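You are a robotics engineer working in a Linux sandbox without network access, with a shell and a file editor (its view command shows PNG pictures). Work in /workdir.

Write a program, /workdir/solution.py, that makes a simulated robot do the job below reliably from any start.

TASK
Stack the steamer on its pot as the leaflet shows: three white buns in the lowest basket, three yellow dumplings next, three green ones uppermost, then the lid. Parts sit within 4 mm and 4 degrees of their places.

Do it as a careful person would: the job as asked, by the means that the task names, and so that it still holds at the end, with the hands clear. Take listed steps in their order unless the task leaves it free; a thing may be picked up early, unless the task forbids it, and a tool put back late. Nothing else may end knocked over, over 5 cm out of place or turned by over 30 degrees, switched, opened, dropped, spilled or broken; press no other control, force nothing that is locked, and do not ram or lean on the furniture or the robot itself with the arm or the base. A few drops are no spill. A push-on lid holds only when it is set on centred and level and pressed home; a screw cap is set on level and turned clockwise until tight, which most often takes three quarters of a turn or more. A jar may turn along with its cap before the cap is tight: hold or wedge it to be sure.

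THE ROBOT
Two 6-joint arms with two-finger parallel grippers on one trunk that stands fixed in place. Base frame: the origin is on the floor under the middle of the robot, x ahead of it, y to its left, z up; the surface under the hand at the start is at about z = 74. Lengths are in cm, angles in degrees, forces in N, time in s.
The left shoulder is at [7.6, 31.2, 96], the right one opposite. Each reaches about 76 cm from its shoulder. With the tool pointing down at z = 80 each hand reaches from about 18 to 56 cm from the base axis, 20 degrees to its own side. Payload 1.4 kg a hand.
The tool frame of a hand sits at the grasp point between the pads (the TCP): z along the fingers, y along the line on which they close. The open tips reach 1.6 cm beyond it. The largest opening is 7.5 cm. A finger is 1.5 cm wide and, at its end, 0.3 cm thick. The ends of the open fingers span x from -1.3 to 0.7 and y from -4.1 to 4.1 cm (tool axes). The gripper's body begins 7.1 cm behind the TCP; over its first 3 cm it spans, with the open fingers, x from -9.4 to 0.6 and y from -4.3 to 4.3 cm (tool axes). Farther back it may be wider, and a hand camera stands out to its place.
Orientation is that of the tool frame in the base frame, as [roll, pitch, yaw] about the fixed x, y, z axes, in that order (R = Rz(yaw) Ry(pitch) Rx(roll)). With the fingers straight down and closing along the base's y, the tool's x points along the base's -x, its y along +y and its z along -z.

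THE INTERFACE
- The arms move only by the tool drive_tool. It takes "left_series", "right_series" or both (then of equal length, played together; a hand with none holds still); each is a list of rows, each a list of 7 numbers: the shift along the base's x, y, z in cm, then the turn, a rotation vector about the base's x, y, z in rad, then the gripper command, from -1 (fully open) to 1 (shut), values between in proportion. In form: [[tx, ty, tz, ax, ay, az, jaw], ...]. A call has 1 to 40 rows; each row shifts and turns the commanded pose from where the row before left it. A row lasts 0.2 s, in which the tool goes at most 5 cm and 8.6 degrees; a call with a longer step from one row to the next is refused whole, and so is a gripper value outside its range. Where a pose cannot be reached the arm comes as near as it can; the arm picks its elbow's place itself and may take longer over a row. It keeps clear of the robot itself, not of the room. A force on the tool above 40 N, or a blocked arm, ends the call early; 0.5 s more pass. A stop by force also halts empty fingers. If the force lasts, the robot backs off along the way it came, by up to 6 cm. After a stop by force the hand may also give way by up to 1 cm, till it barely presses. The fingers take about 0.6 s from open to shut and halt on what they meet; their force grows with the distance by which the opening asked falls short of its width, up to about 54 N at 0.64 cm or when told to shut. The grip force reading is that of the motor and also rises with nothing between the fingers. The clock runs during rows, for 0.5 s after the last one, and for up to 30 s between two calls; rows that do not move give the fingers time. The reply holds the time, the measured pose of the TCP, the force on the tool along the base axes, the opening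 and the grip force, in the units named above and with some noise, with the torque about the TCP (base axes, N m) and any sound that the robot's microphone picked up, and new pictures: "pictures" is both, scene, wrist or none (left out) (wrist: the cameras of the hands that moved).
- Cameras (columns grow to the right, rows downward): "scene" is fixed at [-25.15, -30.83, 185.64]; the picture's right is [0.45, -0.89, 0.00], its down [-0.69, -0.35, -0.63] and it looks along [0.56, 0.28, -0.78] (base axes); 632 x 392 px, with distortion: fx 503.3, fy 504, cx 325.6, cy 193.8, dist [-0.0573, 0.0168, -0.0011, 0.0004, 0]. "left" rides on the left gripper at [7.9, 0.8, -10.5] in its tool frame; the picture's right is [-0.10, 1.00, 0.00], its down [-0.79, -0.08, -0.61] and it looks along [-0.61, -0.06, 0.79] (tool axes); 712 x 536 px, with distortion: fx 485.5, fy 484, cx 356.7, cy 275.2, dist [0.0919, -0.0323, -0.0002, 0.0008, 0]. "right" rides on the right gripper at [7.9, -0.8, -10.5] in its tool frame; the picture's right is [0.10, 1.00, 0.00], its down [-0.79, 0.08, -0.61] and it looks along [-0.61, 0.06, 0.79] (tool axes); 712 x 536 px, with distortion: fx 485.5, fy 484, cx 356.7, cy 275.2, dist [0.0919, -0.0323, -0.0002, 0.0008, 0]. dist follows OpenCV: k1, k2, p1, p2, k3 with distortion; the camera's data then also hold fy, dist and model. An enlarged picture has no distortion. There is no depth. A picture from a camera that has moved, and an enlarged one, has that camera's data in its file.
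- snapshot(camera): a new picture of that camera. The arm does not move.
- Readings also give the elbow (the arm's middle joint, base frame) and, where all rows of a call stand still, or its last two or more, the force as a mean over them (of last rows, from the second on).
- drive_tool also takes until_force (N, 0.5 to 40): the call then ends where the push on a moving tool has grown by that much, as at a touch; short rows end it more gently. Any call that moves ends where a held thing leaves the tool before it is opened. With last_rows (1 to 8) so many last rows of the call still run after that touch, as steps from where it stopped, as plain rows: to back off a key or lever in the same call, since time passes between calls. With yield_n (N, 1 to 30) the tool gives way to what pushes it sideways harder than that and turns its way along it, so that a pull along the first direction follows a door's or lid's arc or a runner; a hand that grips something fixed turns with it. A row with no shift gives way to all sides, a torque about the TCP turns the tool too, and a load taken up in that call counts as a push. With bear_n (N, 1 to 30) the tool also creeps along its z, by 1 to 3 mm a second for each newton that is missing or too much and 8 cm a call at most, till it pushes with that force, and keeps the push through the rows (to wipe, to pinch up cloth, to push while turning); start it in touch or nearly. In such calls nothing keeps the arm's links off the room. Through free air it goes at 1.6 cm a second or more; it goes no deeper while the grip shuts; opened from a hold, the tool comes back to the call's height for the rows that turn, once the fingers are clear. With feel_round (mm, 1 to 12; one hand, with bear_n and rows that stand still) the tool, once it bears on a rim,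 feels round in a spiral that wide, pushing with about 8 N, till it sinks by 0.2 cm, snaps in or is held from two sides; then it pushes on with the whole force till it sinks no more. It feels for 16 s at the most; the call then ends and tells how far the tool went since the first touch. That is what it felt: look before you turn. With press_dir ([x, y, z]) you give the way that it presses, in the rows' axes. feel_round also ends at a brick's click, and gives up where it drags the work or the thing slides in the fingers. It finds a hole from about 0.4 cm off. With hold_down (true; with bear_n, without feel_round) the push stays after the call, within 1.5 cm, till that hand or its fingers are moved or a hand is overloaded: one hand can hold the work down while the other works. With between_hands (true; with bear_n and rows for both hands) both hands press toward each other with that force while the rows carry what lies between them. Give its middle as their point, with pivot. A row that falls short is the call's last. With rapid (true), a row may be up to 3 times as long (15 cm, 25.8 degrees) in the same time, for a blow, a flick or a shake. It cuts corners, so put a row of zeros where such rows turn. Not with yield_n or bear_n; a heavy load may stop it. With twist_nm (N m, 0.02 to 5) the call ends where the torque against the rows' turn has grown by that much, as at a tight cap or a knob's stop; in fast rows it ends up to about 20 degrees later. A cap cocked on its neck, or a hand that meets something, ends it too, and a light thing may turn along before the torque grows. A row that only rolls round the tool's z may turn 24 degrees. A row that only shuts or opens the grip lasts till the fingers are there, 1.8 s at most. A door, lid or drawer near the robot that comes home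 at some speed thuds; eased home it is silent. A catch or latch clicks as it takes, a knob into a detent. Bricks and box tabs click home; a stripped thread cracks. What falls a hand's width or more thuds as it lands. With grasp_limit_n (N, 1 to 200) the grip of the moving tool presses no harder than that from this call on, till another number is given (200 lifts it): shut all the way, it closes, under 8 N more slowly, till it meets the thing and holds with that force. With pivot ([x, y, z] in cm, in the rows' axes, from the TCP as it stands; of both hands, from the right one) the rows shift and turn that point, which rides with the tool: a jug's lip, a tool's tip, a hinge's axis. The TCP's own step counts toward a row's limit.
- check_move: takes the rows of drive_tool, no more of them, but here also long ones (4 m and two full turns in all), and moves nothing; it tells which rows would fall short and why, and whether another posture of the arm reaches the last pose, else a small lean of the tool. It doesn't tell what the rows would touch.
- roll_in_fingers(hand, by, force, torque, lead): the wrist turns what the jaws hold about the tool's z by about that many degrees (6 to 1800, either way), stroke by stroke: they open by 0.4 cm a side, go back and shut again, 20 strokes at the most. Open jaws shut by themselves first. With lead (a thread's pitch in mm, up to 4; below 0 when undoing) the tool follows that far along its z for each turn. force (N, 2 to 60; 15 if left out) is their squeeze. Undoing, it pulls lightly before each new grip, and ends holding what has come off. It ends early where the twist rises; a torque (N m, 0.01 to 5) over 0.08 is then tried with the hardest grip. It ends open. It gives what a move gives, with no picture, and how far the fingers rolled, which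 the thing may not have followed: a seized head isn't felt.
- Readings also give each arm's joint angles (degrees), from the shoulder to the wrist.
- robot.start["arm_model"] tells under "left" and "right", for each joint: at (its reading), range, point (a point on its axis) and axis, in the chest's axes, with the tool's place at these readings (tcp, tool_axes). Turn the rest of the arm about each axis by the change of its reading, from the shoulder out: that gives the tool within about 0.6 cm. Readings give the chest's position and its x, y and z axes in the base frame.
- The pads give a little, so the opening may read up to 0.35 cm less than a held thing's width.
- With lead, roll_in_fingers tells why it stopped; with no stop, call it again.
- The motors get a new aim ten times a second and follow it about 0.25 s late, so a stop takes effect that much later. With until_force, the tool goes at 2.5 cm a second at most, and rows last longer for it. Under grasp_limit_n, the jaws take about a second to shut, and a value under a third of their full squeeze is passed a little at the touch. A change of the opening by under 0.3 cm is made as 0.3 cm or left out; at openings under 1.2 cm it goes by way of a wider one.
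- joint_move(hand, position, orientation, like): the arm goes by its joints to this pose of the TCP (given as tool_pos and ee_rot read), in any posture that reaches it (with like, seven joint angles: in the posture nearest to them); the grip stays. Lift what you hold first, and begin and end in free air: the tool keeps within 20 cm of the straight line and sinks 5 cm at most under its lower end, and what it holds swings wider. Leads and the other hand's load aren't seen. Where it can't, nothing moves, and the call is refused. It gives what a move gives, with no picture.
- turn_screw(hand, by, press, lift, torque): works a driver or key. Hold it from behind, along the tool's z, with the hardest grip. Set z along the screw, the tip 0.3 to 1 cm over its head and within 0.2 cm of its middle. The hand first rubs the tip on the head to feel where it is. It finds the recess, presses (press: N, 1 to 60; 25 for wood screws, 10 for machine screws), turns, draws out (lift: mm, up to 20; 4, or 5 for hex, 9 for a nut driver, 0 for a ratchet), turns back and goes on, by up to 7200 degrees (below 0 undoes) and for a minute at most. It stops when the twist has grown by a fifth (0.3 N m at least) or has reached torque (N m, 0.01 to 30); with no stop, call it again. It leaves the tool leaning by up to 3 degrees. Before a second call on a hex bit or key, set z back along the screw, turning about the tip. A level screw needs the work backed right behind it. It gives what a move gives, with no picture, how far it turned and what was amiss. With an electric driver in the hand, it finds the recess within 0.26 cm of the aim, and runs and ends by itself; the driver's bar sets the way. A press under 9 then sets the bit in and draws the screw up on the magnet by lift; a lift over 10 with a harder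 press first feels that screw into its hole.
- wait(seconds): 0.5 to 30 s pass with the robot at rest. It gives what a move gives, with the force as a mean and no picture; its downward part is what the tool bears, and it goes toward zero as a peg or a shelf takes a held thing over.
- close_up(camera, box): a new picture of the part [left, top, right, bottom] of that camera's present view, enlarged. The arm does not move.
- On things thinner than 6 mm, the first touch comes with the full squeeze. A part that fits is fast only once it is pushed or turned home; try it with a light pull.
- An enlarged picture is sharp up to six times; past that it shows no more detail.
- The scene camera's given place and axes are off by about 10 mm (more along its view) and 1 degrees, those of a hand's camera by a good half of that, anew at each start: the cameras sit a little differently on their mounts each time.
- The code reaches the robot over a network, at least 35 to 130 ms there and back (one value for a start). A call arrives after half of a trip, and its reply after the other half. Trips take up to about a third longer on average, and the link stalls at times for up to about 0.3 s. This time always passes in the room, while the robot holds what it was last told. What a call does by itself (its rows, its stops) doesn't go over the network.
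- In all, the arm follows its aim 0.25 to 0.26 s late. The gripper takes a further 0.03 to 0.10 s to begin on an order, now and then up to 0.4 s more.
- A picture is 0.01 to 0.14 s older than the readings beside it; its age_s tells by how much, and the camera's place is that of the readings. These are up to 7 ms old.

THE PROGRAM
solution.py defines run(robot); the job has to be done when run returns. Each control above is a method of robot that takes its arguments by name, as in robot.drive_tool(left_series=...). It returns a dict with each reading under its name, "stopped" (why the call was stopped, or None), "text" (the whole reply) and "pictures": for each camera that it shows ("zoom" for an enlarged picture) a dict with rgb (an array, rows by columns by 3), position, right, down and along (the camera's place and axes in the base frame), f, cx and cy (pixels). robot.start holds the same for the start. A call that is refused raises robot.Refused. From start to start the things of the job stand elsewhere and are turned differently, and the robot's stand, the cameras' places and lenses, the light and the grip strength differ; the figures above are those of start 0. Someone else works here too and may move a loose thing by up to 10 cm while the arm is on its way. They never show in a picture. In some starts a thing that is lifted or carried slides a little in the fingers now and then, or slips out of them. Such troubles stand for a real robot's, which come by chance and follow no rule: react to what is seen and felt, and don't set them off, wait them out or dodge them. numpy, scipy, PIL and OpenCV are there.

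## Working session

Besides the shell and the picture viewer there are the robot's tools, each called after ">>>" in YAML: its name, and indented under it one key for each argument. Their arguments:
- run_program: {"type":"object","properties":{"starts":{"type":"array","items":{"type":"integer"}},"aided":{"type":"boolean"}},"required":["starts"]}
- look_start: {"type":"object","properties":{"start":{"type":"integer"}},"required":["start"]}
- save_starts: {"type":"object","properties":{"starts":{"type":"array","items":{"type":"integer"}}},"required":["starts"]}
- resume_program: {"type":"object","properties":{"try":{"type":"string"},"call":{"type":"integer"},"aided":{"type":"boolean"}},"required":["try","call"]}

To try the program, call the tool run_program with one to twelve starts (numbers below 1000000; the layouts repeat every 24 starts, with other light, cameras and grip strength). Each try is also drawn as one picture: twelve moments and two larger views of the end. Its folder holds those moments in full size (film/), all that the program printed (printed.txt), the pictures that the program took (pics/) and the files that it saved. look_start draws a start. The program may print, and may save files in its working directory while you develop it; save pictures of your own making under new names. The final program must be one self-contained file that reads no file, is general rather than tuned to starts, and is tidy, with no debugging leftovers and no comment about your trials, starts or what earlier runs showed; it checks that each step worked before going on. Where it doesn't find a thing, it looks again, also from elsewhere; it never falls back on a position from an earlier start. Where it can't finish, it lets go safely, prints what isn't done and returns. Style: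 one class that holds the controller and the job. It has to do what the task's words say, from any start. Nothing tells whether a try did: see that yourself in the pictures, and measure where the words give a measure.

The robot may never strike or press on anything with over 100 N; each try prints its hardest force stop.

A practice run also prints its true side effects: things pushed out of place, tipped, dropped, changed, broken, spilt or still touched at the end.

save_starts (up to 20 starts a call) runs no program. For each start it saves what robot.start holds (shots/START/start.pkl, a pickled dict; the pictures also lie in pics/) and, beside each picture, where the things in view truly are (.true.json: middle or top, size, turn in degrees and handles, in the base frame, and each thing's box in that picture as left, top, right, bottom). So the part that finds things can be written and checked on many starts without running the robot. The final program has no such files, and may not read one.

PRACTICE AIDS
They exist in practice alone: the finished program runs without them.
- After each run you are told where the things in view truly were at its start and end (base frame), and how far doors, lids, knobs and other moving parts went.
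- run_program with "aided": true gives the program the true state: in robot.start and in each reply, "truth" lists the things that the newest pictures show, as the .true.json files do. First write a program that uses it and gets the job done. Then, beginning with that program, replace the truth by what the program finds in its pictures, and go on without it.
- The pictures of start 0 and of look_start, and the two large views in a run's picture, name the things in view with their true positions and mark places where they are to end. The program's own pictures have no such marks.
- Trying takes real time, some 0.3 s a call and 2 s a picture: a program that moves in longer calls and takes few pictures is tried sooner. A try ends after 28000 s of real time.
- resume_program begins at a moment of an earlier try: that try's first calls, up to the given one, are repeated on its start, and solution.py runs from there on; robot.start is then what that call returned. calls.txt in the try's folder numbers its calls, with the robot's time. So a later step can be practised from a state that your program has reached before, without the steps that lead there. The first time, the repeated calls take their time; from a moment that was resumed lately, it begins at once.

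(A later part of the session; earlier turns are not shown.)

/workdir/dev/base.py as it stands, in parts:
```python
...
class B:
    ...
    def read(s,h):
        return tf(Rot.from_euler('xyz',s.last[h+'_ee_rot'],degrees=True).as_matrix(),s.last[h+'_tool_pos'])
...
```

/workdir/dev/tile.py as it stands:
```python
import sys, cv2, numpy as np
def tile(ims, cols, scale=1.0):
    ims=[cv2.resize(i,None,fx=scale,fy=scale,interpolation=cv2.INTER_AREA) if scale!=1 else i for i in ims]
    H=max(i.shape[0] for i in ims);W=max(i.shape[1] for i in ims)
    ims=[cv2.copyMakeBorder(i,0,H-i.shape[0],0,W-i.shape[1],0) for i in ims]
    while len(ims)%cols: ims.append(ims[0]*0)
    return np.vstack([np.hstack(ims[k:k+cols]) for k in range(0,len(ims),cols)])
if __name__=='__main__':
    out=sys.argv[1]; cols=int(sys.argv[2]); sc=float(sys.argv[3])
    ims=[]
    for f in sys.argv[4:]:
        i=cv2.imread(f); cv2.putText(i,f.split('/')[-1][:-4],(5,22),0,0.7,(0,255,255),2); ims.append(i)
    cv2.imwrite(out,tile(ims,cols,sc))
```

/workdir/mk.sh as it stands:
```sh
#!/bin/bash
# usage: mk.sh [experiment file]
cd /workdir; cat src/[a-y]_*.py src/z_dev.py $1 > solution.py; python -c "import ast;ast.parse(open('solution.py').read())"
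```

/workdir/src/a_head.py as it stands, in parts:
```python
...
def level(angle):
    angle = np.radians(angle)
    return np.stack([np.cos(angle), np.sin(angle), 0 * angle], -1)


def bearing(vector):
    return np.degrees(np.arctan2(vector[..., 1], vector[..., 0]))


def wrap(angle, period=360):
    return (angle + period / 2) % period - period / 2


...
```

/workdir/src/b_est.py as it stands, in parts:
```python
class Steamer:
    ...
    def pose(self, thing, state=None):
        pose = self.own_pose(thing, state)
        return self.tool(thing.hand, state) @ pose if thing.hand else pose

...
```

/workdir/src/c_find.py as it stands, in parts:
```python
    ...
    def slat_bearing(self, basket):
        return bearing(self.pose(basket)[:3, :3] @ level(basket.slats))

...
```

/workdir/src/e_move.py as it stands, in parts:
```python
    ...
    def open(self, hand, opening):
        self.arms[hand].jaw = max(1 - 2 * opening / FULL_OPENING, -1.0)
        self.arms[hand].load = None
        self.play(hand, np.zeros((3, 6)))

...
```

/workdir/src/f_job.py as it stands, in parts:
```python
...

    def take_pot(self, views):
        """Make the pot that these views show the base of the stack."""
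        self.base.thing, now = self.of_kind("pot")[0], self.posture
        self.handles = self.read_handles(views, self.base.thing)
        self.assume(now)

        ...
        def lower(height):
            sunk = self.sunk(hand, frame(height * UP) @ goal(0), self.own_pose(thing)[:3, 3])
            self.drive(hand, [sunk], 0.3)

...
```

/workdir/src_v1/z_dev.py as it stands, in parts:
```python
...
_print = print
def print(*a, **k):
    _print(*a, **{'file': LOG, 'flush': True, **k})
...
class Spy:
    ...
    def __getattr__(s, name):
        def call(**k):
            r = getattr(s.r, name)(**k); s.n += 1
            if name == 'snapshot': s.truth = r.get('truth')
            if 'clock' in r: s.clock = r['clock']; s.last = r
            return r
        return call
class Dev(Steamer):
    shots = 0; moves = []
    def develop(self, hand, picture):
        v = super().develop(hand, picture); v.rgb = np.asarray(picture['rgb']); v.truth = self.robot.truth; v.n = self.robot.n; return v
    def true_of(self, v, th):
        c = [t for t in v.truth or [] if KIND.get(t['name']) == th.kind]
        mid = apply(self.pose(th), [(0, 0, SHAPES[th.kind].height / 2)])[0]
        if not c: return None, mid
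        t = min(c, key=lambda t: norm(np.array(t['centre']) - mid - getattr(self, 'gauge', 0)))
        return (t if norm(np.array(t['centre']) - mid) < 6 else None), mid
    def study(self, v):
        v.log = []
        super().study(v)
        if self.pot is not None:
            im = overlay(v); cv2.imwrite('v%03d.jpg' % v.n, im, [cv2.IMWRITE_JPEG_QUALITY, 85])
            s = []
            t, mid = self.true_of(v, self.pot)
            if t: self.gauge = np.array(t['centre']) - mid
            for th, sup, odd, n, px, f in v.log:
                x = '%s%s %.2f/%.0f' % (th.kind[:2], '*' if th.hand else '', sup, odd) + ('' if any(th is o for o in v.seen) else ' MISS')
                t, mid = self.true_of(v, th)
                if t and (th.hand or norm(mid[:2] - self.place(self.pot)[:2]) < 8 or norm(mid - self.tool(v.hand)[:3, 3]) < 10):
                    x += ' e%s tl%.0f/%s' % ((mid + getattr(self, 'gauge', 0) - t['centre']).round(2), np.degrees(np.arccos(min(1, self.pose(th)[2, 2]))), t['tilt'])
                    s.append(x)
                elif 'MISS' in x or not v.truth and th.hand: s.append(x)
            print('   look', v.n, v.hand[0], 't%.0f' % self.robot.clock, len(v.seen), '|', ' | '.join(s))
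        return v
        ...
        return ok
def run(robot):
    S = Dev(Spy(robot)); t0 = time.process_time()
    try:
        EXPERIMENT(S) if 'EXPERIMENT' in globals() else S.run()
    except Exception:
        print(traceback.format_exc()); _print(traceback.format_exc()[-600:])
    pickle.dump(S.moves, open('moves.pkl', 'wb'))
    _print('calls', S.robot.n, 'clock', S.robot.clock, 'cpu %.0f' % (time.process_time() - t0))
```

```bash
cd /workdir && python - <<'E'
import json,glob
f=sorted(glob.glob('shots/0/pics/*.true.json'))[0]
print(f); print(open(f).read()[:1800])
E
ls runs; cat dev/t8.py; cat dev/off.py
```

```text
shots/0/pics/000_left.true.json
{"time_s": 0.0, "things": [{"name": "steamer pot", "centre": [63.3, 3.9, 77.0], "size": [21.3, 16.6, 6.0], "yaw": -135.0, "tilt": 0, "foot_top_z": [74.0, 80.0], "box": [-18, 408, 38, 546]}, {"name": "steamer basket", "centre": [71.9, 37.6, 76.9], "size": [15.8, 15.8, 5.8], "yaw": -135.0, "tilt": 0, "foot_top_z": [74.0, 79.8], "box": [250, 450, 374, 552]}, {"name": "pork bun", "centre": [60.1, 21.7, 76.9], "size": [4.6, 4.6, 3.4], "yaw": -96.0, "tilt": 0, "foot_top_z": [75.2, 78.6]}, {"name": "pork bun", "centre": [41.0, 12.0, 76.9], "size": [4.6, 4.6, 3.4], "yaw": 104.0, "tilt": 0, "foot_top_z": [75.2, 78.6]}, {"name": "pork bun", "centre": [54.2, 16.0, 76.9], "size": [4.6, 4.6, 3.4], "yaw": -16.0, "tilt": 0, "foot_top_z": [75.2, 78.6], "box": [27, 389, 75, 431]}, {"name": "steamer basket", "centre": [80.5, 16.2, 76.9], "size": [15.8, 15.8, 5.8], "yaw": -124.0, "tilt": 0, "foot_top_z": [74.0, 79.8]}, {"name": "shumai dumpling", "centre": [35.1, 6.3, 76.8], "size": [3.7, 3.6, 3.2], "yaw": -176.0, "tilt": 0, "foot_top_z": [75.2, 78.4]}, {"name": "shumai dumpling", "centre": [58.8, 29.0, 76.8], "size": [3.7, 3.6, 3.2],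 "yaw": -136.0, "tilt": 0, "foot_top_z": [75.2, 78.4]}, {"name": "shumai dumpling", "centre": [48.2, 10.3, 76.8], "size": [3.7, 3.6, 3.2], "yaw": 64.0, "tilt": 0, "foot_top_z": [75.2, 78.4], "box": [-14, 357, -6, 381]}, {"name": "steamer basket", "centre": [46.4, -15.9, 76.9], "size": [15.8, 15.8, 5.8], "yaw": -70.0, "tilt": 0, "foot_top_z": [74.0, 79.8]}, {"name": "cabbage dumpling", "centre": [52.8, 23.3, 76.8], "size": [4.0, 4.0, 3.2], "yaw": -56.0, "tilt": 0, "foot_top_z": [75.2, 78.4]}, {"name": "cabbage dumpling", "centre": [42.3, 4.7, 76.8], "size": [4.0, 4.0, 3.2], "yaw": 144.0, "tilt": 0, "foot_top_z": [75.2, 78.4]}, {"name": "cabbage dumpling", "cen
003_start9
004_start9
005_start14
005_start3
005_start9
006_start9
007_start9
008_start14
008_start3
009_start3
010_start0
011_start0
012_start0
012_start5
exec(open('off.py').read())
import common
for h in ():
    for p in (PARKED[h],)+SURVEY[h]: print(h,p,*inverse(h,tool_pose(*p)))
def world(s):
    S=Steamer(Record(start=common.load(s))); T={}
    for c in ('scene','left','right'):
        for t in common.truth(s,c): T[t['name'],tuple(t['centre'])]=t
    for t in T.values():
        if t['name'] in KIND:
            k=KIND[t['name']]; th=S.add(k,[*t['centre'][:2],BOARD_TOP if k in LAYERS else TABLE]); th.slats=t["yaw"]
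        if 'board' in t['name']: S.board=frame([*t['centre'][:2],BOARD_TOP],t['yaw']*UP)
    if not S.of_kind('pot'): S.add('pot',[63.3,3.9,74])
    S.pot=S.base.thing=S.of_kind("pot")[0]; S.handles=45.; S.leaflet=frame(S.place(S.pot),45*UP)@frame((0,-LEAFLET_BEHIND,0))
    return S
for s in map(int,sys.argv[1:]):
    S=world(s); print('start',s,len(S.things))
    for slots in S.lay_out():
        for slot in slots:
            taken=[o.thing for o in S.slots if o.thing]; free=sorted([t for t in S.of_kind(slot.kind) if t not in taken],key=lambda t:-S.place(t)[1])
            if not free: slot.thing=S.add(slot.kind,S.slot_pose(slot)[:3,3]); continue
            thing=free[0]; t0=time.time(); plan=S.plan(thing,slot); h=plan.hand
            ps=np.array([S.pose(thing)@plan.grip,plan.end]); q,room=S.solve(h,ps)
            print('  %-6s'%thing.kind,S.place(thing)[:2].round(),h[0],'merit %.2f open %.1f'%(plan.merit,plan.opening),'tilt',np.degrees(np.arccos(-plan.end[2,2])).round(),'incl',np.degrees(np.arcsin(plan.end[2,1])).round(),'lean',norm(step(np.eye(4),plan.tipping)[3:]).round(),'heads',bearing(ps[:,:3,2]).round(),'room',room,'gap',S.clearance(h,q[:1],plan.opening,thing),S.clearance(h,q[1:],HOLDS[thing.kind].width+RELEASE,thing),'%.1fs'%(time.time()-t0))
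            S.reset(thing,S.slot_pose(slot),STANDING); slot.thing=thing
import sys, pickle, time, glob
src=''.join(open(f).read() for f in sorted(glob.glob('/workdir/src/[a-y]_*.py')))
exec(src)
from tile import tile
np.set_printoptions(precision=2,suppress=True,linewidth=190)
KIND={'steamer pot':'pot','steamer basket':'basket','steamer lid':'lid','pork bun':'bun','shumai dumpling':'shumai','cabbage dumpling':'green'}
def loadrun(run):
    d=pickle.load(open(f'/workdir/runs/{run}/log.pkl','rb'))
    S=Steamer(Record(start=d['start'])); V=[]
    for l in d['log']:
        if l['cam']=='zoom': continue
        po={}
        for h in HANDS:
            q=S.read_joints(l['state'],h); po[h]=Record(joints=q,slack=np.clip((q-l['cmd'][h])/[.15,.5,.5,.5,.4,.4],-1,1),opening=l['state'][h+'_gripper_width'])
        S.posture=po; v=S.develop(l['cam'],l['pic']); v.rgb=l['pic']['rgb']; V.append(v)
    T={}
    for t in d['start']['truth']+sum([l['truth'] for l in d['log'] if l.get('truth')],[]):
        if t['name'] in KIND: T[t['name'],tuple(t['centre'])]=t
    return S,V,list(T.values())
def overlay(v):
    im=v.rgb[...,::-1].copy()
    cs,_=cv2.findContours(v.clear,cv2.RETR_LIST,cv2.CHAIN_APPROX_SIMPLE); cv2.drawContours(im,cs,-1,(255,128,0),1)
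    for th,sup,odd,n,px,f in getattr(v,'log',[]):
        for u,k in zip(px,f): cv2.circle(im,tuple((u*16).astype(int).tolist()),14,(0,0,255) if k else (255,0,255),-1,cv2.LINE_AA,4)
        cv2.putText(im,'%s %.2f %.0f'%(th.kind[:2],sup,odd),tuple((px.mean(0)-(35,0)).astype(int).tolist()),0,.5,(255,0,0) if sup>.55 and odd<40 else (0,255,255),2)
    return im
def align(A,B):
    a,b=A.mean(0),B.mean(0); H=(A-a)[:,:2].T@(B-b)[:,:2]; th=np.degrees(np.arctan2(H[0,1]-H[1,0],H[0,0]+H[1,1]))
    return frame([b[0],b[1],0],[0,0,th])@frame([-a[0],-a[1],0])
```

```bash
cd /workdir && python - <<'E'
s=open('src/z_dev.py').read()
s=s.replace("class Dev(Steamer):\n    shots = 0; moves = []\n","class Dev(Steamer):\n    shots = 0; moves = []\n    pot = property(lambda self: self.base.thing)\n")
s=s.replace("""            print('   look', v.n""","""            for b, ang, share, cnt in getattr(v, 'slats', []):
                t, mid = self.true_of(v, b)
                rd = bearing(self.pose(b)[:3, :3] @ level(ang))
                s.append('sl%s %.1f sh%.2f n%d est %.1f' % ('*' if b.hand else '', wrap(rd - (t['yaw'] if t else self.handles), 180), share, cnt, wrap(self.slat_bearing(b) - (t['yaw'] if t else self.handles), 180)))
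            v.slats = []
            print('   look', v.n""")
s=s.replace("""            if name == 'snapshot': s.truth = r.get('truth')
""","""            if name == 'snapshot': s.truth = r.get('truth')
            if r.get('stopped') or 'heard' in r.get('text', '').lower() or 'sound' in r.get('text', '').lower(): print('EVENT', s.n, r.get('stopped'), [l for l in r['text'].split('\\n') if 'sound' in l.lower() or 'heard' in l.lower()])
""")
s=s.replace("""def run(robot):
    S = Dev""","""    def take_pot(self, views):
        super().take_pot(views); print('handles %.1f' % self.handles)
def run(robot):
    S = Dev""")
s=s.replace("""    _print('calls',""","""    print('END', S.robot.n, S.robot.clock)
    _print('calls',""")
open('src/z_dev.py','w').write(s)
E
./mk.sh; grep -rn -i "sound\|heard" runs/012_start0/*.txt | head -5; ls runs/012_start0 | head -30; head -c 600 runs/012_start0/calls.txt
```

```text
calls.txt
dev.log
film
film.png
moves.pkl
pics
printed.txt
solution.py
v047.jpg
v051.jpg
v061.jpg
v063.jpg
v068.jpg
v076.jpg
v081.jpg
v086.jpg
v089.jpg
v097.jpg
v099.jpg
v103.jpg
v110.jpg
v115.jpg
v122.jpg
v127.jpg
v134.jpg
v139.jpg
v141.jpg
v146.jpg
v148.jpg
v158.jpg
1 1.6 s drive_tool
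2 4.4 s drive_tool
3 7.9 s drive_tool
4 9.0 s wait
5 9.1 s snapshot
6 11.9 s drive_tool
7 13.0 s wait
8 13.2 s snapshot
9 17.8 s drive_tool
10 18.9 s wait
11 19.0 s snapshot
12 21.3 s drive_tool
13 22.5 s wait
14 22.6 s snapshot
15 24.9 s drive_tool
16 26.0 s wait
17 26.1 s snapshot
18 29.1 s drive_tool
19 30.2 s wait
20 30.3 s snapshot
21 34.6 s drive_tool
22 38.7 s drive_tool
23 39.8 s wait
24 39.9 s snapshot
25 42.2 s drive_tool
26 43.3 s wait
27 43.4 s snapshot
28 46.8 s drive_tool
29 47.9 s wait
30 48.0 s snapshot
31 51.4 s drive_tool
32 52.5 s wait
33 52.6 s snapshot
3
```

>>> run_program:
  starts: [0,1,2,4,6,7,8,10]
  aided: true

```text
start 0: the program ran to its end; ended at 2438 s after 1413 calls; force stops 0; side effects: st bun0 broken; st jade0 broken; picture: runs/013_start0/film.png
truly, at the start (base frame, cm): steamer pot middle [63.3, 3.9, 77.0], turned -135.0 degrees; steamer basket middle [71.9, 37.6, 76.9], turned -135.0 degrees; pork bun middle [60.1, 21.7, 76.9], turned -96.0 degrees; pork bun middle [41.0, 12.0, 76.9], turned 104.0 degrees; pork bun middle [54.2, 16.0, 76.9], turned -16.0 degrees; steamer basket middle [80.5, 16.2, 76.9], turned -124.0 degrees; shumai dumpling middle [35.1, 6.3, 76.8], turned -176.0 degrees; shumai dumpling middle [58.8, 29.0, 76.8], turned -136.0 degrees; shumai dumpling middle [48.2, 10.3, 76.8], turned 64.0 degrees; steamer basket middle [46.4, -15.9, 76.9], turned -70.0 degrees; cabbage dumpling middle [52.8, 23.3, 76.8], turned -56.0 degrees; cabbage dumpling middle [42.3, 4.7, 76.8], turned 144.0 degrees; cabbage dumpling middle [46.9, 17.6, 76.8], turned 24.0 degrees; steamer lid middle [27.6, -7.6, 76.9], turned -133.0 degrees; dumpling board middle [49.1, 15.4, 74.6], turned -136.0 degrees
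truly, at the end (base frame, cm): steamer pot middle [63.3, 3.8, 77.0], turned -135.0 degrees; steamer basket middle [63.3, 3.9, 82.1], turned -136.0 degrees; steamer basket middle [63.5, 3.9, 87.1], turned -136.0 degrees; steamer basket middle [63.8, 3.9, 92.1], turned -136.0 degrees; steamer lid middle [63.6, 3.9, 97.1], turned -16.0 degrees; knurled nut middle [20.5, -48.8, 74.7], turned -135.0 degrees; dough ramp middle [17.7, -62.2, 76.9], turned -135.0 degrees; dumpling board middle [48.9, 15.6, 74.6], turned -137.0 degrees
calls 1413 clock 2438.2 cpu 208

start 1: the program ran to its end; ended at 2499 s after 1474 calls; force stops 0; side effects: st jade2 broken; picture: runs/013_start1/film.png
truly, at the start (base frame, cm): steamer pot middle [63.3, 3.9, 77.0], turned -135.0 degrees; steamer basket middle [73.8, 38.1, 76.9], turned -141.0 degrees; pork bun middle [61.4, 23.5, 76.9], turned -98.0 degrees; pork bun middle [42.0, 14.3, 76.9], turned 102.0 degrees; pork bun middle [55.3, 18.0, 76.9], turned -18.0 degrees; steamer basket middle [80.6, 16.4, 76.9], turned -136.0 degrees; shumai dumpling middle [36.0, 8.7, 76.8], turned -178.0 degrees; shumai dumpling middle [60.2, 30.9, 76.8], turned -138.0 degrees; shumai dumpling middle [49.3, 12.5, 76.8], turned 62.0 degrees; steamer basket middle [49.0, -12.2, 76.9], turned -95.0 degrees; cabbage dumpling middle [54.2, 25.3, 76.8], turned -58.0 degrees; cabbage dumpling middle [43.2, 6.9, 76.8], turned 142.0 degrees; cabbage dumpling middle [48.1, 19.8, 76.8], turned 22.0 degrees; steamer lid middle [30.2, -7.6, 76.9], turned -135.0 degrees; dumpling board middle [50.2, 17.5, 74.6], turned -138.0 degrees; knurled nut middle [15.7, -44.0, 74.7], turned -135.0 degrees
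truly, at the end (base frame, cm): steamer pot middle [63.3, 3.9, 77.0], turned -135.0 degrees; steamer basket middle [63.2, 4.0, 82.1], turned -138.0 degrees; steamer basket middle [63.0, 4.3, 92.1], turned -139.0 degrees; steamer basket middle [63.1, 4.2, 87.1], turned -137.0 degrees; cabbage dumpling middle [65.8, 1.6, 92.0], turned -45.0 degrees; cabbage dumpling middle [63.9, 7.9, 92.0], turned 137.0 degrees; cabbage dumpling middle [59.5, 3.1, 92.0], turned -32.0 degrees; steamer lid middle [30.2, -7.6, 76.9], turned -135.0 degrees; knurled nut middle [15.7, -44.0, 74.7], turned -135.0 degrees; knurled nut middle [20.5, -48.8, 74.7], turned -135.0 degrees; bearing block middle [16.3, -53.0, 75.6], turned -135.0 degrees; bridge bar middle [9.0, -54.0, 74.6], turned -135.0 degrees; side frame middle [5.1, -57.8, 78.4], turned -135.0 degrees; dumpling board middle [50.2, 17.5, 74.6], turned -138.0 degrees
calls 1474 clock 2498.8 cpu 210

start 2: the program ran to its end; ended at 1724 s after 1002 calls; force stops 0; side effects: none; picture: runs/013_start2/film.png
truly, at the start (base frame, cm): steamer pot middle [63.3, 3.9, 77.0], turned -135.0 degrees; steamer basket middle [74.3, 38.6, 76.9], turned -136.0 degrees; pork bun middle [61.6, 23.4, 76.9], turned -96.0 degrees; pork bun middle [42.5, 13.8, 76.9], turned 104.0 degrees; pork bun middle [55.7, 17.8, 76.9], turned -16.0 degrees; steamer basket middle [80.1, 15.5, 76.9], turned -135.0 degrees; shumai dumpling middle [36.6, 8.2, 76.8], turned -176.0 degrees; shumai dumpling middle [60.3, 30.8, 76.8], turned -136.0 degrees; shumai dumpling middle [49.8, 12.1, 76.8], turned 64.0 degrees; steamer basket middle [47.8, -14.8, 76.9], turned -96.0 degrees; cabbage dumpling middle [54.4, 25.1, 76.8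], turned -56.0 degrees; cabbage dumpling middle [43.8, 6.5, 76.8], turned 144.0 degrees; cabbage dumpling middle [48.5, 19.5, 76.8], turned 24.0 degrees; steamer lid middle [29.3, -7.3, 76.9], turned -129.0 degrees; dumpling board middle [50.6, 17.2, 74.6], turned -136.0 degrees
truly, at the end (base frame, cm): steamer pot middle [63.3, 3.9, 77.0], turned -135.0 degrees; steamer basket middle [63.5, 3.8, 82.1], turned -136.0 degrees; steamer basket middle [63.7, 3.9, 87.1], turned -136.0 degrees; steamer basket middle [63.7, 4.1, 92.1], turned -136.0 degrees; steamer lid middle [63.7, 4.1, 97.1], turned -6.0 degrees; dumpling board middle [50.6, 17.2, 74.6], turned -136.0 degrees
calls 1002 clock 1724.0 cpu 153

start 4: the program ran to its end; ended at 1884 s after 1136 calls; force stops 0; side effects: none; picture: runs/013_start4/film.png
truly, at the start (base frame, cm): steamer pot middle [63.3, 3.9, 77.0], turned -135.0 degrees; steamer basket middle [74.6, 38.5, 76.9], turned -140.0 degrees; pork bun middle [59.3, 22.8, 76.9], turned -94.0 degrees; pork bun middle [40.6, 12.2, 76.9], turned 106.0 degrees; pork bun middle [53.6, 16.8, 76.9], turned -14.0 degrees; steamer basket middle [80.6, 17.4, 76.9], turned -122.0 degrees; shumai dumpling middle [35.0, 6.3, 76.8], turned -174.0 degrees; shumai dumpling middle [57.6, 30.0, 76.8], turned -134.0 degrees; shumai dumpling middle [48.0, 10.9, 76.8], turned 66.0 degrees; steamer basket middle [49.0, -12.2, 76.9], turned -95.0 degrees; cabbage dumpling middle [52.0, 24.1, 76.8], turned -54.0 degrees; cabbage dumpling middle [42.3, 4.9, 76.8], turned 146.0 degrees; cabbage dumpling middle [46.3, 18.1, 76.8], turned 26.0 degrees; steamer lid middle [30.2, -7.6, 76.9], turned -135.0 degrees; dumpling board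 middle [48.5, 16.0, 74.6], turned -134.0 degrees
truly, at the end (base frame, cm): steamer pot middle [63.3, 3.9, 77.0], turned -135.0 degrees; steamer basket middle [63.4, 3.9, 82.1], turned -136.0 degrees; steamer basket middle [63.6, 3.9, 87.1], turned -134.0 degrees; steamer basket middle [63.6, 4.0, 92.1], turned -135.0 degrees; steamer lid middle [63.4, 4.0, 97.1], turned -39.0 degrees; dumpling board middle [48.6, 16.0, 74.6], turned -134.0 degrees
calls 1136 clock 1884.3 cpu 162

start 6: the program ran to its end; ended at 2061 s after 1129 calls; force stops 0; side effects: none; picture: runs/013_start6/film.png
truly, at the start (base frame, cm): steamer pot middle [63.3, 3.9, 77.0], turned -135.0 degrees; steamer basket middle [75.3, 39.8, 76.9], turned -130.0 degrees; pork bun middle [61.3, 25.3, 76.9], turned -93.0 degrees; pork bun middle [42.7, 14.7, 76.9], turned 107.0 degrees; pork bun middle [55.7, 19.3, 76.9], turned -13.0 degrees; steamer basket middle [78.6, 17.2, 76.9], turned -137.0 degrees; shumai dumpling middle [37.1, 8.7, 76.8], turned -173.0 degrees; shumai dumpling middle [59.7, 32.5, 76.8], turned -133.0 degrees; shumai dumpling middle [50.1, 13.4, 76.8], turned 67.0 degrees; steamer basket middle [47.6, -13.4, 76.9], turned -113.0 degrees; cabbage dumpling middle [54.0, 26.6, 76.8], turned -53.0 degrees; cabbage dumpling middle [44.4, 7.4, 76.8], turned 147.0 degrees; cabbage dumpling middle [48.4, 20.6, 76.8], turned 27.0 degrees; steamer lid middle [27.7, -9.8, 76.9], turned -136.0 degrees
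truly, at the end (base frame, cm): steamer pot middle [65.2, 2.7, 77.0], turned -132.0 degrees; steamer basket middle [65.4, 2.7, 82.1], turned -132.0 degrees; steamer basket middle [65.6, 2.7, 87.1], turned -133.0 degrees; steamer basket middle [65.8, 2.8, 92.1], turned -135.0 degrees; cabbage dumpling middle [68.4, 0.0, 92.0], turned -92.0 degrees; cabbage dumpling middle [55.4, 19.2, 76.8], turned 179.0 degrees; cabbage dumpling middle [66.7, 6.0, 92.0], turned 53.0 degrees; steamer lid middle [26.6, -10.0, 76.9], turned -137.0 degrees; dumpling board middle [50.6, 18.5, 74.6], turned -133.0 degrees
calls 1129 clock 2061.4 cpu 202

start 7: the program ran to its end; ended at 3365 s after 2075 calls; force stops 0; side effects: none; picture: runs/013_start7/film.png
truly, at the start (base frame, cm): steamer pot middle [63.3, 3.9, 77.0], turned -135.0 degrees; steamer basket middle [74.2, 38.3, 76.9], turned -129.0 degrees; pork bun middle [61.9, 22.7, 76.9], turned -95.0 degrees; pork bun middle [43.0, 12.6, 76.9], turned 105.0 degrees; pork bun middle [56.1, 16.9, 76.9], turned -15.0 degrees; steamer basket middle [79.4, 18.2, 76.9], turned -115.0 degrees; shumai dumpling middle [37.2, 6.8, 76.8], turned -175.0 degrees; shumai dumpling middle [60.4, 30.0, 76.8], turned -135.0 degrees; shumai dumpling middle [50.3, 11.1, 76.8], turned 65.0 degrees; steamer basket middle [48.6, -15.0, 76.9], turned -88.0 degrees; cabbage dumpling middle [54.6, 24.2, 76.8], turned -55.0 degrees; cabbage dumpling middle [44.5, 5.3, 76.8], turned 145.0 degrees; cabbage dumpling middle [48.8, 18.4, 76.8], turned 25.0 degrees; steamer lid middle [29.5, -6.3, 76.9], turned -143.0 degrees; dumpling board middle [51.0, 16.2, 74.6], turned -135.0 degrees
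truly, at the end (base frame, cm): steamer pot middle [63.4, 3.7, 77.0], turned -136.0 degrees; steamer basket middle [63.6, 3.6, 82.1], turned -137.0 degrees; steamer basket middle [63.8, 3.6, 87.1], turned -133.0 degrees; steamer basket middle [63.7, 3.5, 92.1], turned -135.0 degrees; steamer lid middle [63.7, 3.4, 97.1], turned 21.0 degrees; dumpling board middle [51.0, 16.2, 74.6], turned -135.0 degrees
calls 2075 clock 3365.0 cpu 241

start 8: the program ran to its end; ended at 964 s after 520 calls; force stops 0; side effects: st bun0 broken; picture: runs/013_start8/film.png
truly, at the start (base frame, cm): steamer pot middle [63.3, 3.9, 77.0], turned -135.0 degrees; steamer basket middle [74.5, 39.6, 76.9], turned -135.0 degrees; pork bun middle [61.6, 23.6, 76.9], turned -95.0 degrees; pork bun middle [42.6, 13.6, 76.9], turned 105.0 degrees; pork bun middle [55.7, 17.8, 76.9], turned -15.0 degrees; steamer basket middle [79.1, 18.8, 76.9], turned -124.0 degrees; shumai dumpling middle [36.8, 7.8, 76.8], turned -175.0 degrees; shumai dumpling middle [60.1, 30.9, 76.8], turned -135.0 degrees; shumai dumpling middle [49.9, 12.1, 76.8], turned 65.0 degrees; steamer basket middle [49.1, -13.2, 76.9], turned -79.0 degrees; cabbage dumpling middle [54.3, 25.1, 76.8], turned -55.0 degrees; cabbage dumpling middle [44.1, 6.3, 76.8], turned 145.0 degrees; cabbage dumpling middle [48.4, 19.3, 76.8], turned 25.0 degrees; steamer lid middle [27.9, -8.4, 76.9], turned -142.0 degrees; dumpling board middle [50.6, 17.1, 74.6], turned -135.0 degrees
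truly, at the end (base frame, cm): steamer pot middle [63.3, 3.9, 77.0], turned -135.0 degrees; steamer basket middle [63.4, 3.8, 82.1], turned -136.0 degrees; pork bun middle [64.5, 0.6, 82.1], turned -117.0 degrees; pork bun middle [59.8, 2.7, 82.1], turned -143.0 degrees; pork bun middle [64.4, 7.2, 82.1], turned -3.0 degrees; steamer basket middle [84.2, 17.4, 76.9], turned -124.0 degrees; shumai dumpling middle [60.1, 30.9, 76.8], turned -135.0 degrees; shumai dumpling middle [49.9, 12.1, 76.8], turned 65.0 degrees; steamer basket middle [49.1, -13.2, 76.9], turned -79.0 degrees; cabbage dumpling middle [54.3, 25.1, 76.8], turned -55.0 degrees; cabbage dumpling middle [48.4, 19.3, 76.8], turned 25.0 degrees; steamer lid middle [27.9, -8.4, 76.9], turned -142.0 degrees; knurled nut middle [20.5, -48.8, 74.7], turned -135.0 degrees; bearing block middle [11.5, -48.2, 75.6], turned -135.0 degrees; bearing block middle [16.3, -53.0, 75.6], turned -135.0 degrees; bridge bar middle [9.0, -54.0, 74.6], turned -135.0 degrees
calls 520 clock 963.6 cpu 101

start 10: the program ran to its end; ended at 1094 s after 601 calls; force stops 0; side effects: none; picture: runs/013_start10/film.png
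truly, at the start (base frame, cm): steamer pot middle [63.3, 3.9, 77.0], turned -135.0 degrees; steamer basket middle [74.5, 40.1, 76.9], turned -136.0 degrees; pork bun middle [61.1, 22.1, 76.9], turned -96.0 degrees; pork bun middle [42.0, 12.5, 76.9], turned 104.0 degrees; pork bun middle [55.2, 16.5, 76.9], turned -16.0 degrees; steamer basket middle [81.1, 21.7, 76.9], turned -133.0 degrees; shumai dumpling middle [36.1, 6.8, 76.8], turned -176.0 degrees; shumai dumpling middle [59.8, 29.5, 76.8], turned -136.0 degrees; shumai dumpling middle [49.2, 10.8, 76.8], turned 64.0 degrees; steamer basket middle [48.9, -13.3, 76.9], turned -97.0 degrees; cabbage dumpling middle [53.8, 23.8, 76.8], turned -56.0 degrees; cabbage dumpling middle [43.3, 5.1, 76.8], turned 144.0 degrees; cabbage dumpling middle [47.9, 18.1, 76.8], turned 24.0 degrees; steamer lid middle [29.1, -7.0, 76.9], turned -130.0 degrees; dumpling board middle [50.1, 15.9, 74.6], turned -136.0 degrees
truly, at the end (base frame, cm): steamer pot middle [63.8, 3.6, 77.0], turned -136.0 degrees; steamer basket middle [64.0, 3.5, 82.1], turned -139.0 degrees; pork bun middle [66.2, 1.1, 82.1], turned -131.0 degrees; pork bun middle [59.7, 6.9, 82.1], turned 122.0 degrees; pork bun middle [60.4, 1.9, 82.1], turned -31.0 degrees; steamer basket middle [81.1, 21.7, 76.9], turned -133.0 degrees; shumai dumpling middle [36.1, 6.8, 76.8], turned -176.0 degrees; shumai dumpling middle [59.8, 29.5, 76.8], turned -136.0 degrees; shumai dumpling middle [49.2, 10.8, 76.8], turned 64.0 degrees; steamer basket middle [48.9, -13.3, 76.9], turned -97.0 degrees; cabbage dumpling middle [53.8, 23.8, 76.8], turned -56.0 degrees; cabbage dumpling middle [43.3, 5.1, 76.8], turned 144.0 degrees; cabbage dumpling middle [47.9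, 18.1, 76.8], turned 24.0 degrees; steamer lid middle [29.1, -7.0, 76.9], turned -130.0 degrees; knurled nut middle [15.7, -44.0, 74.7], turned -135.0 degrees; dumpling board middle [50.1, 15.9, 74.6], turned -136.0 degrees
calls 601 clock 1094.2 cpu 126
```

```bash
cd /workdir; for s in 0 1 2 4 6 7 8 10; do echo "== $s"; grep -v "^   look\|^   settle\|^   route\|^   viewpoint\|^discover\|^   setting\|^plan\|^closed\|^seated\|^reviewed" runs/013_start$s/dev.log | cut -c1-160 | head -40; done
```

```text
== 0
handles 45.9
the fingers missed the bun
the fingers missed the bun
the fingers missed the bun
EVENT 261 stopped in row 3 (left hand): the held thing left the tool; the commanded pose is now the measured one []
SHORT 261 stopped in row 3 (left hand): the held thing left the tool; the commanded pose is now the measured one []
the left hand was stopped
a bun is no longer where it was
the fingers missed the bun
the fingers missed the bun
a bun is no longer where it was
the fingers missed the bun
the fingers missed the bun
the basket is not seen in the left hand
Not in place: bun
END 1413 2438.2
== 1
handles 44.1
EVENT 226 stopped in row 10 (right hand): the held thing left the tool; the commanded pose is now the measured one []
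SHORT 226 stopped in row 10 (right hand): the held thing left the tool; the commanded pose is now the measured one []
the bun slipped out of the right hand
SHORT 276 None ['right hand out of reach, approached as far as the arm can: row 1 (row 1: the arm is stretched; short by 0.0 cm and 3.0 degrees)']
the right hand was stopped
the basket cannot be set down as it is held
the basket cannot be set down as it is held
the fingers missed the green
the fingers missed the green
the fingers missed the green
no hold was found for a green
no hold was found for a green
no hold was found for a green
a green is no longer where it was
the fingers missed the green
EVENT 1254 stopped in row 14 (right hand): the held thing left the tool; the commanded pose is now the measured one []
SHORT 1254 stopped in row 14 (right hand): the held thing left the tool; the commanded pose is now the measured one []
the green slipped out of the right hand
the fingers missed the green
Stopped: the step with the green did not succeed
Not in place: basket, bun, bun, bun, shumai, basket, green, green, green, lid
END 1474 2498.8
== 2
handles 44.8
the fingers missed the bun
a shumai is no longer where it was
Not in place: basket, basket
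END 1002 1724.0
== 4
handles 44.8
the basket cannot be set down as it is held
The steamer is stacked.
END 1136 1884.3
== 6
handles 44.3
EVENT 768 stopped in row 19 (left hand): the arm was blocked (forearm on something outside); the commanded pose is now the measured one []
SHORT 768 stopped in row 19 (left hand): the arm was blocked (forearm on something outside); the commanded pose is now the measured one []
the left hand was stopped
the fingers missed the green
EVENT 796 stopped in row 5 (left hand): the arm was blocked (forearm on something outside); the commanded pose is now the measured one []
SHORT 796 stopped in row 5 (left hand): the arm was blocked (forearm on something outside); the commanded pose is now the measured one []
the left hand was stopped
the fingers missed the green
the fingers missed the green
EVENT 883 stopped in row 18 (left hand): the held thing left the tool; the commanded pose is now the measured one ['heard: thud']
SHORT 883 stopped in row 18 (left hand): the held thing left the tool; the commanded pose is now the measured one []
the left hand was stopped
the green slipped out of the left hand
the fingers missed the green
the fingers missed the green
the fingers missed the green
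the fingers missed the green
the basket is no longer where it was
the basket is no longer where it was
the basket is no longer where it was
Stopped: the step with the green did not succeed
Not in place: green, green, lid
END 1129 2061.4
== 7
handles 46.0
EVENT 59 stopped in row 11 (left hand): the held thing left the tool; the commanded pose is now the measured one []
SHORT 59 stopped in row 11 (left hand): the held thing left the tool; the commanded pose is now the measured one []
the basket slipped out of the left hand
EVENT 95 stopped in row 11 (left hand): the held thing left the tool; the commanded pose is now the measured one []
SHORT 95 stopped in row 11 (left hand): the held thing left the tool; the commanded pose is now the measured one []
the basket slipped out of the left hand
EVENT 349 stopped in row 11 (left hand): the held thing left the tool; the commanded pose is now the measured one []
SHORT 349 stopped in row 11 (left hand): the held thing left the tool; the commanded pose is now the measured one []
the bun slipped out of the left hand
Not in place: basket, basket, lid
END 2075 3365.0
== 8
handles 46.4
a basket is no longer where it was
a bun is no longer where it was
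a bun is no longer where it was
a bun is no longer where it was
a shumai is no longer where it was
a bun is no longer where it was
the fingers missed the bun
the fingers missed the bun
the fingers missed the bun
the bun is not seen at its place
the fingers missed the bun
the fingers missed the bun
the fingers missed the bun
the fingers missed the bun
the fingers missed the bun
Stopped: the step with the bun did not succeed
Not in place: bun, basket, shumai, shumai, shumai, basket, green, green, green, lid
END 520 963.6
== 10
handles 45.2
EVENT 232 None ['heard: thud']
a bun is no longer where it was
a bun is no longer where it was
the fingers missed the bun
the fingers missed the bun
a bun is no longer where it was
the fingers missed the bun
a bun is no longer where it was
a bun is no longer where it was
the fingers missed the bun
the fingers missed the bun
the fingers missed the bun
the fingers missed the bun
the fingers missed the bun
the fingers missed the bun
Stopped: the step with the bun did not succeed
Not in place: bun, bun, basket, shumai, shumai, shumai, basket, green, green, green, lid
END 601 1094.2
```

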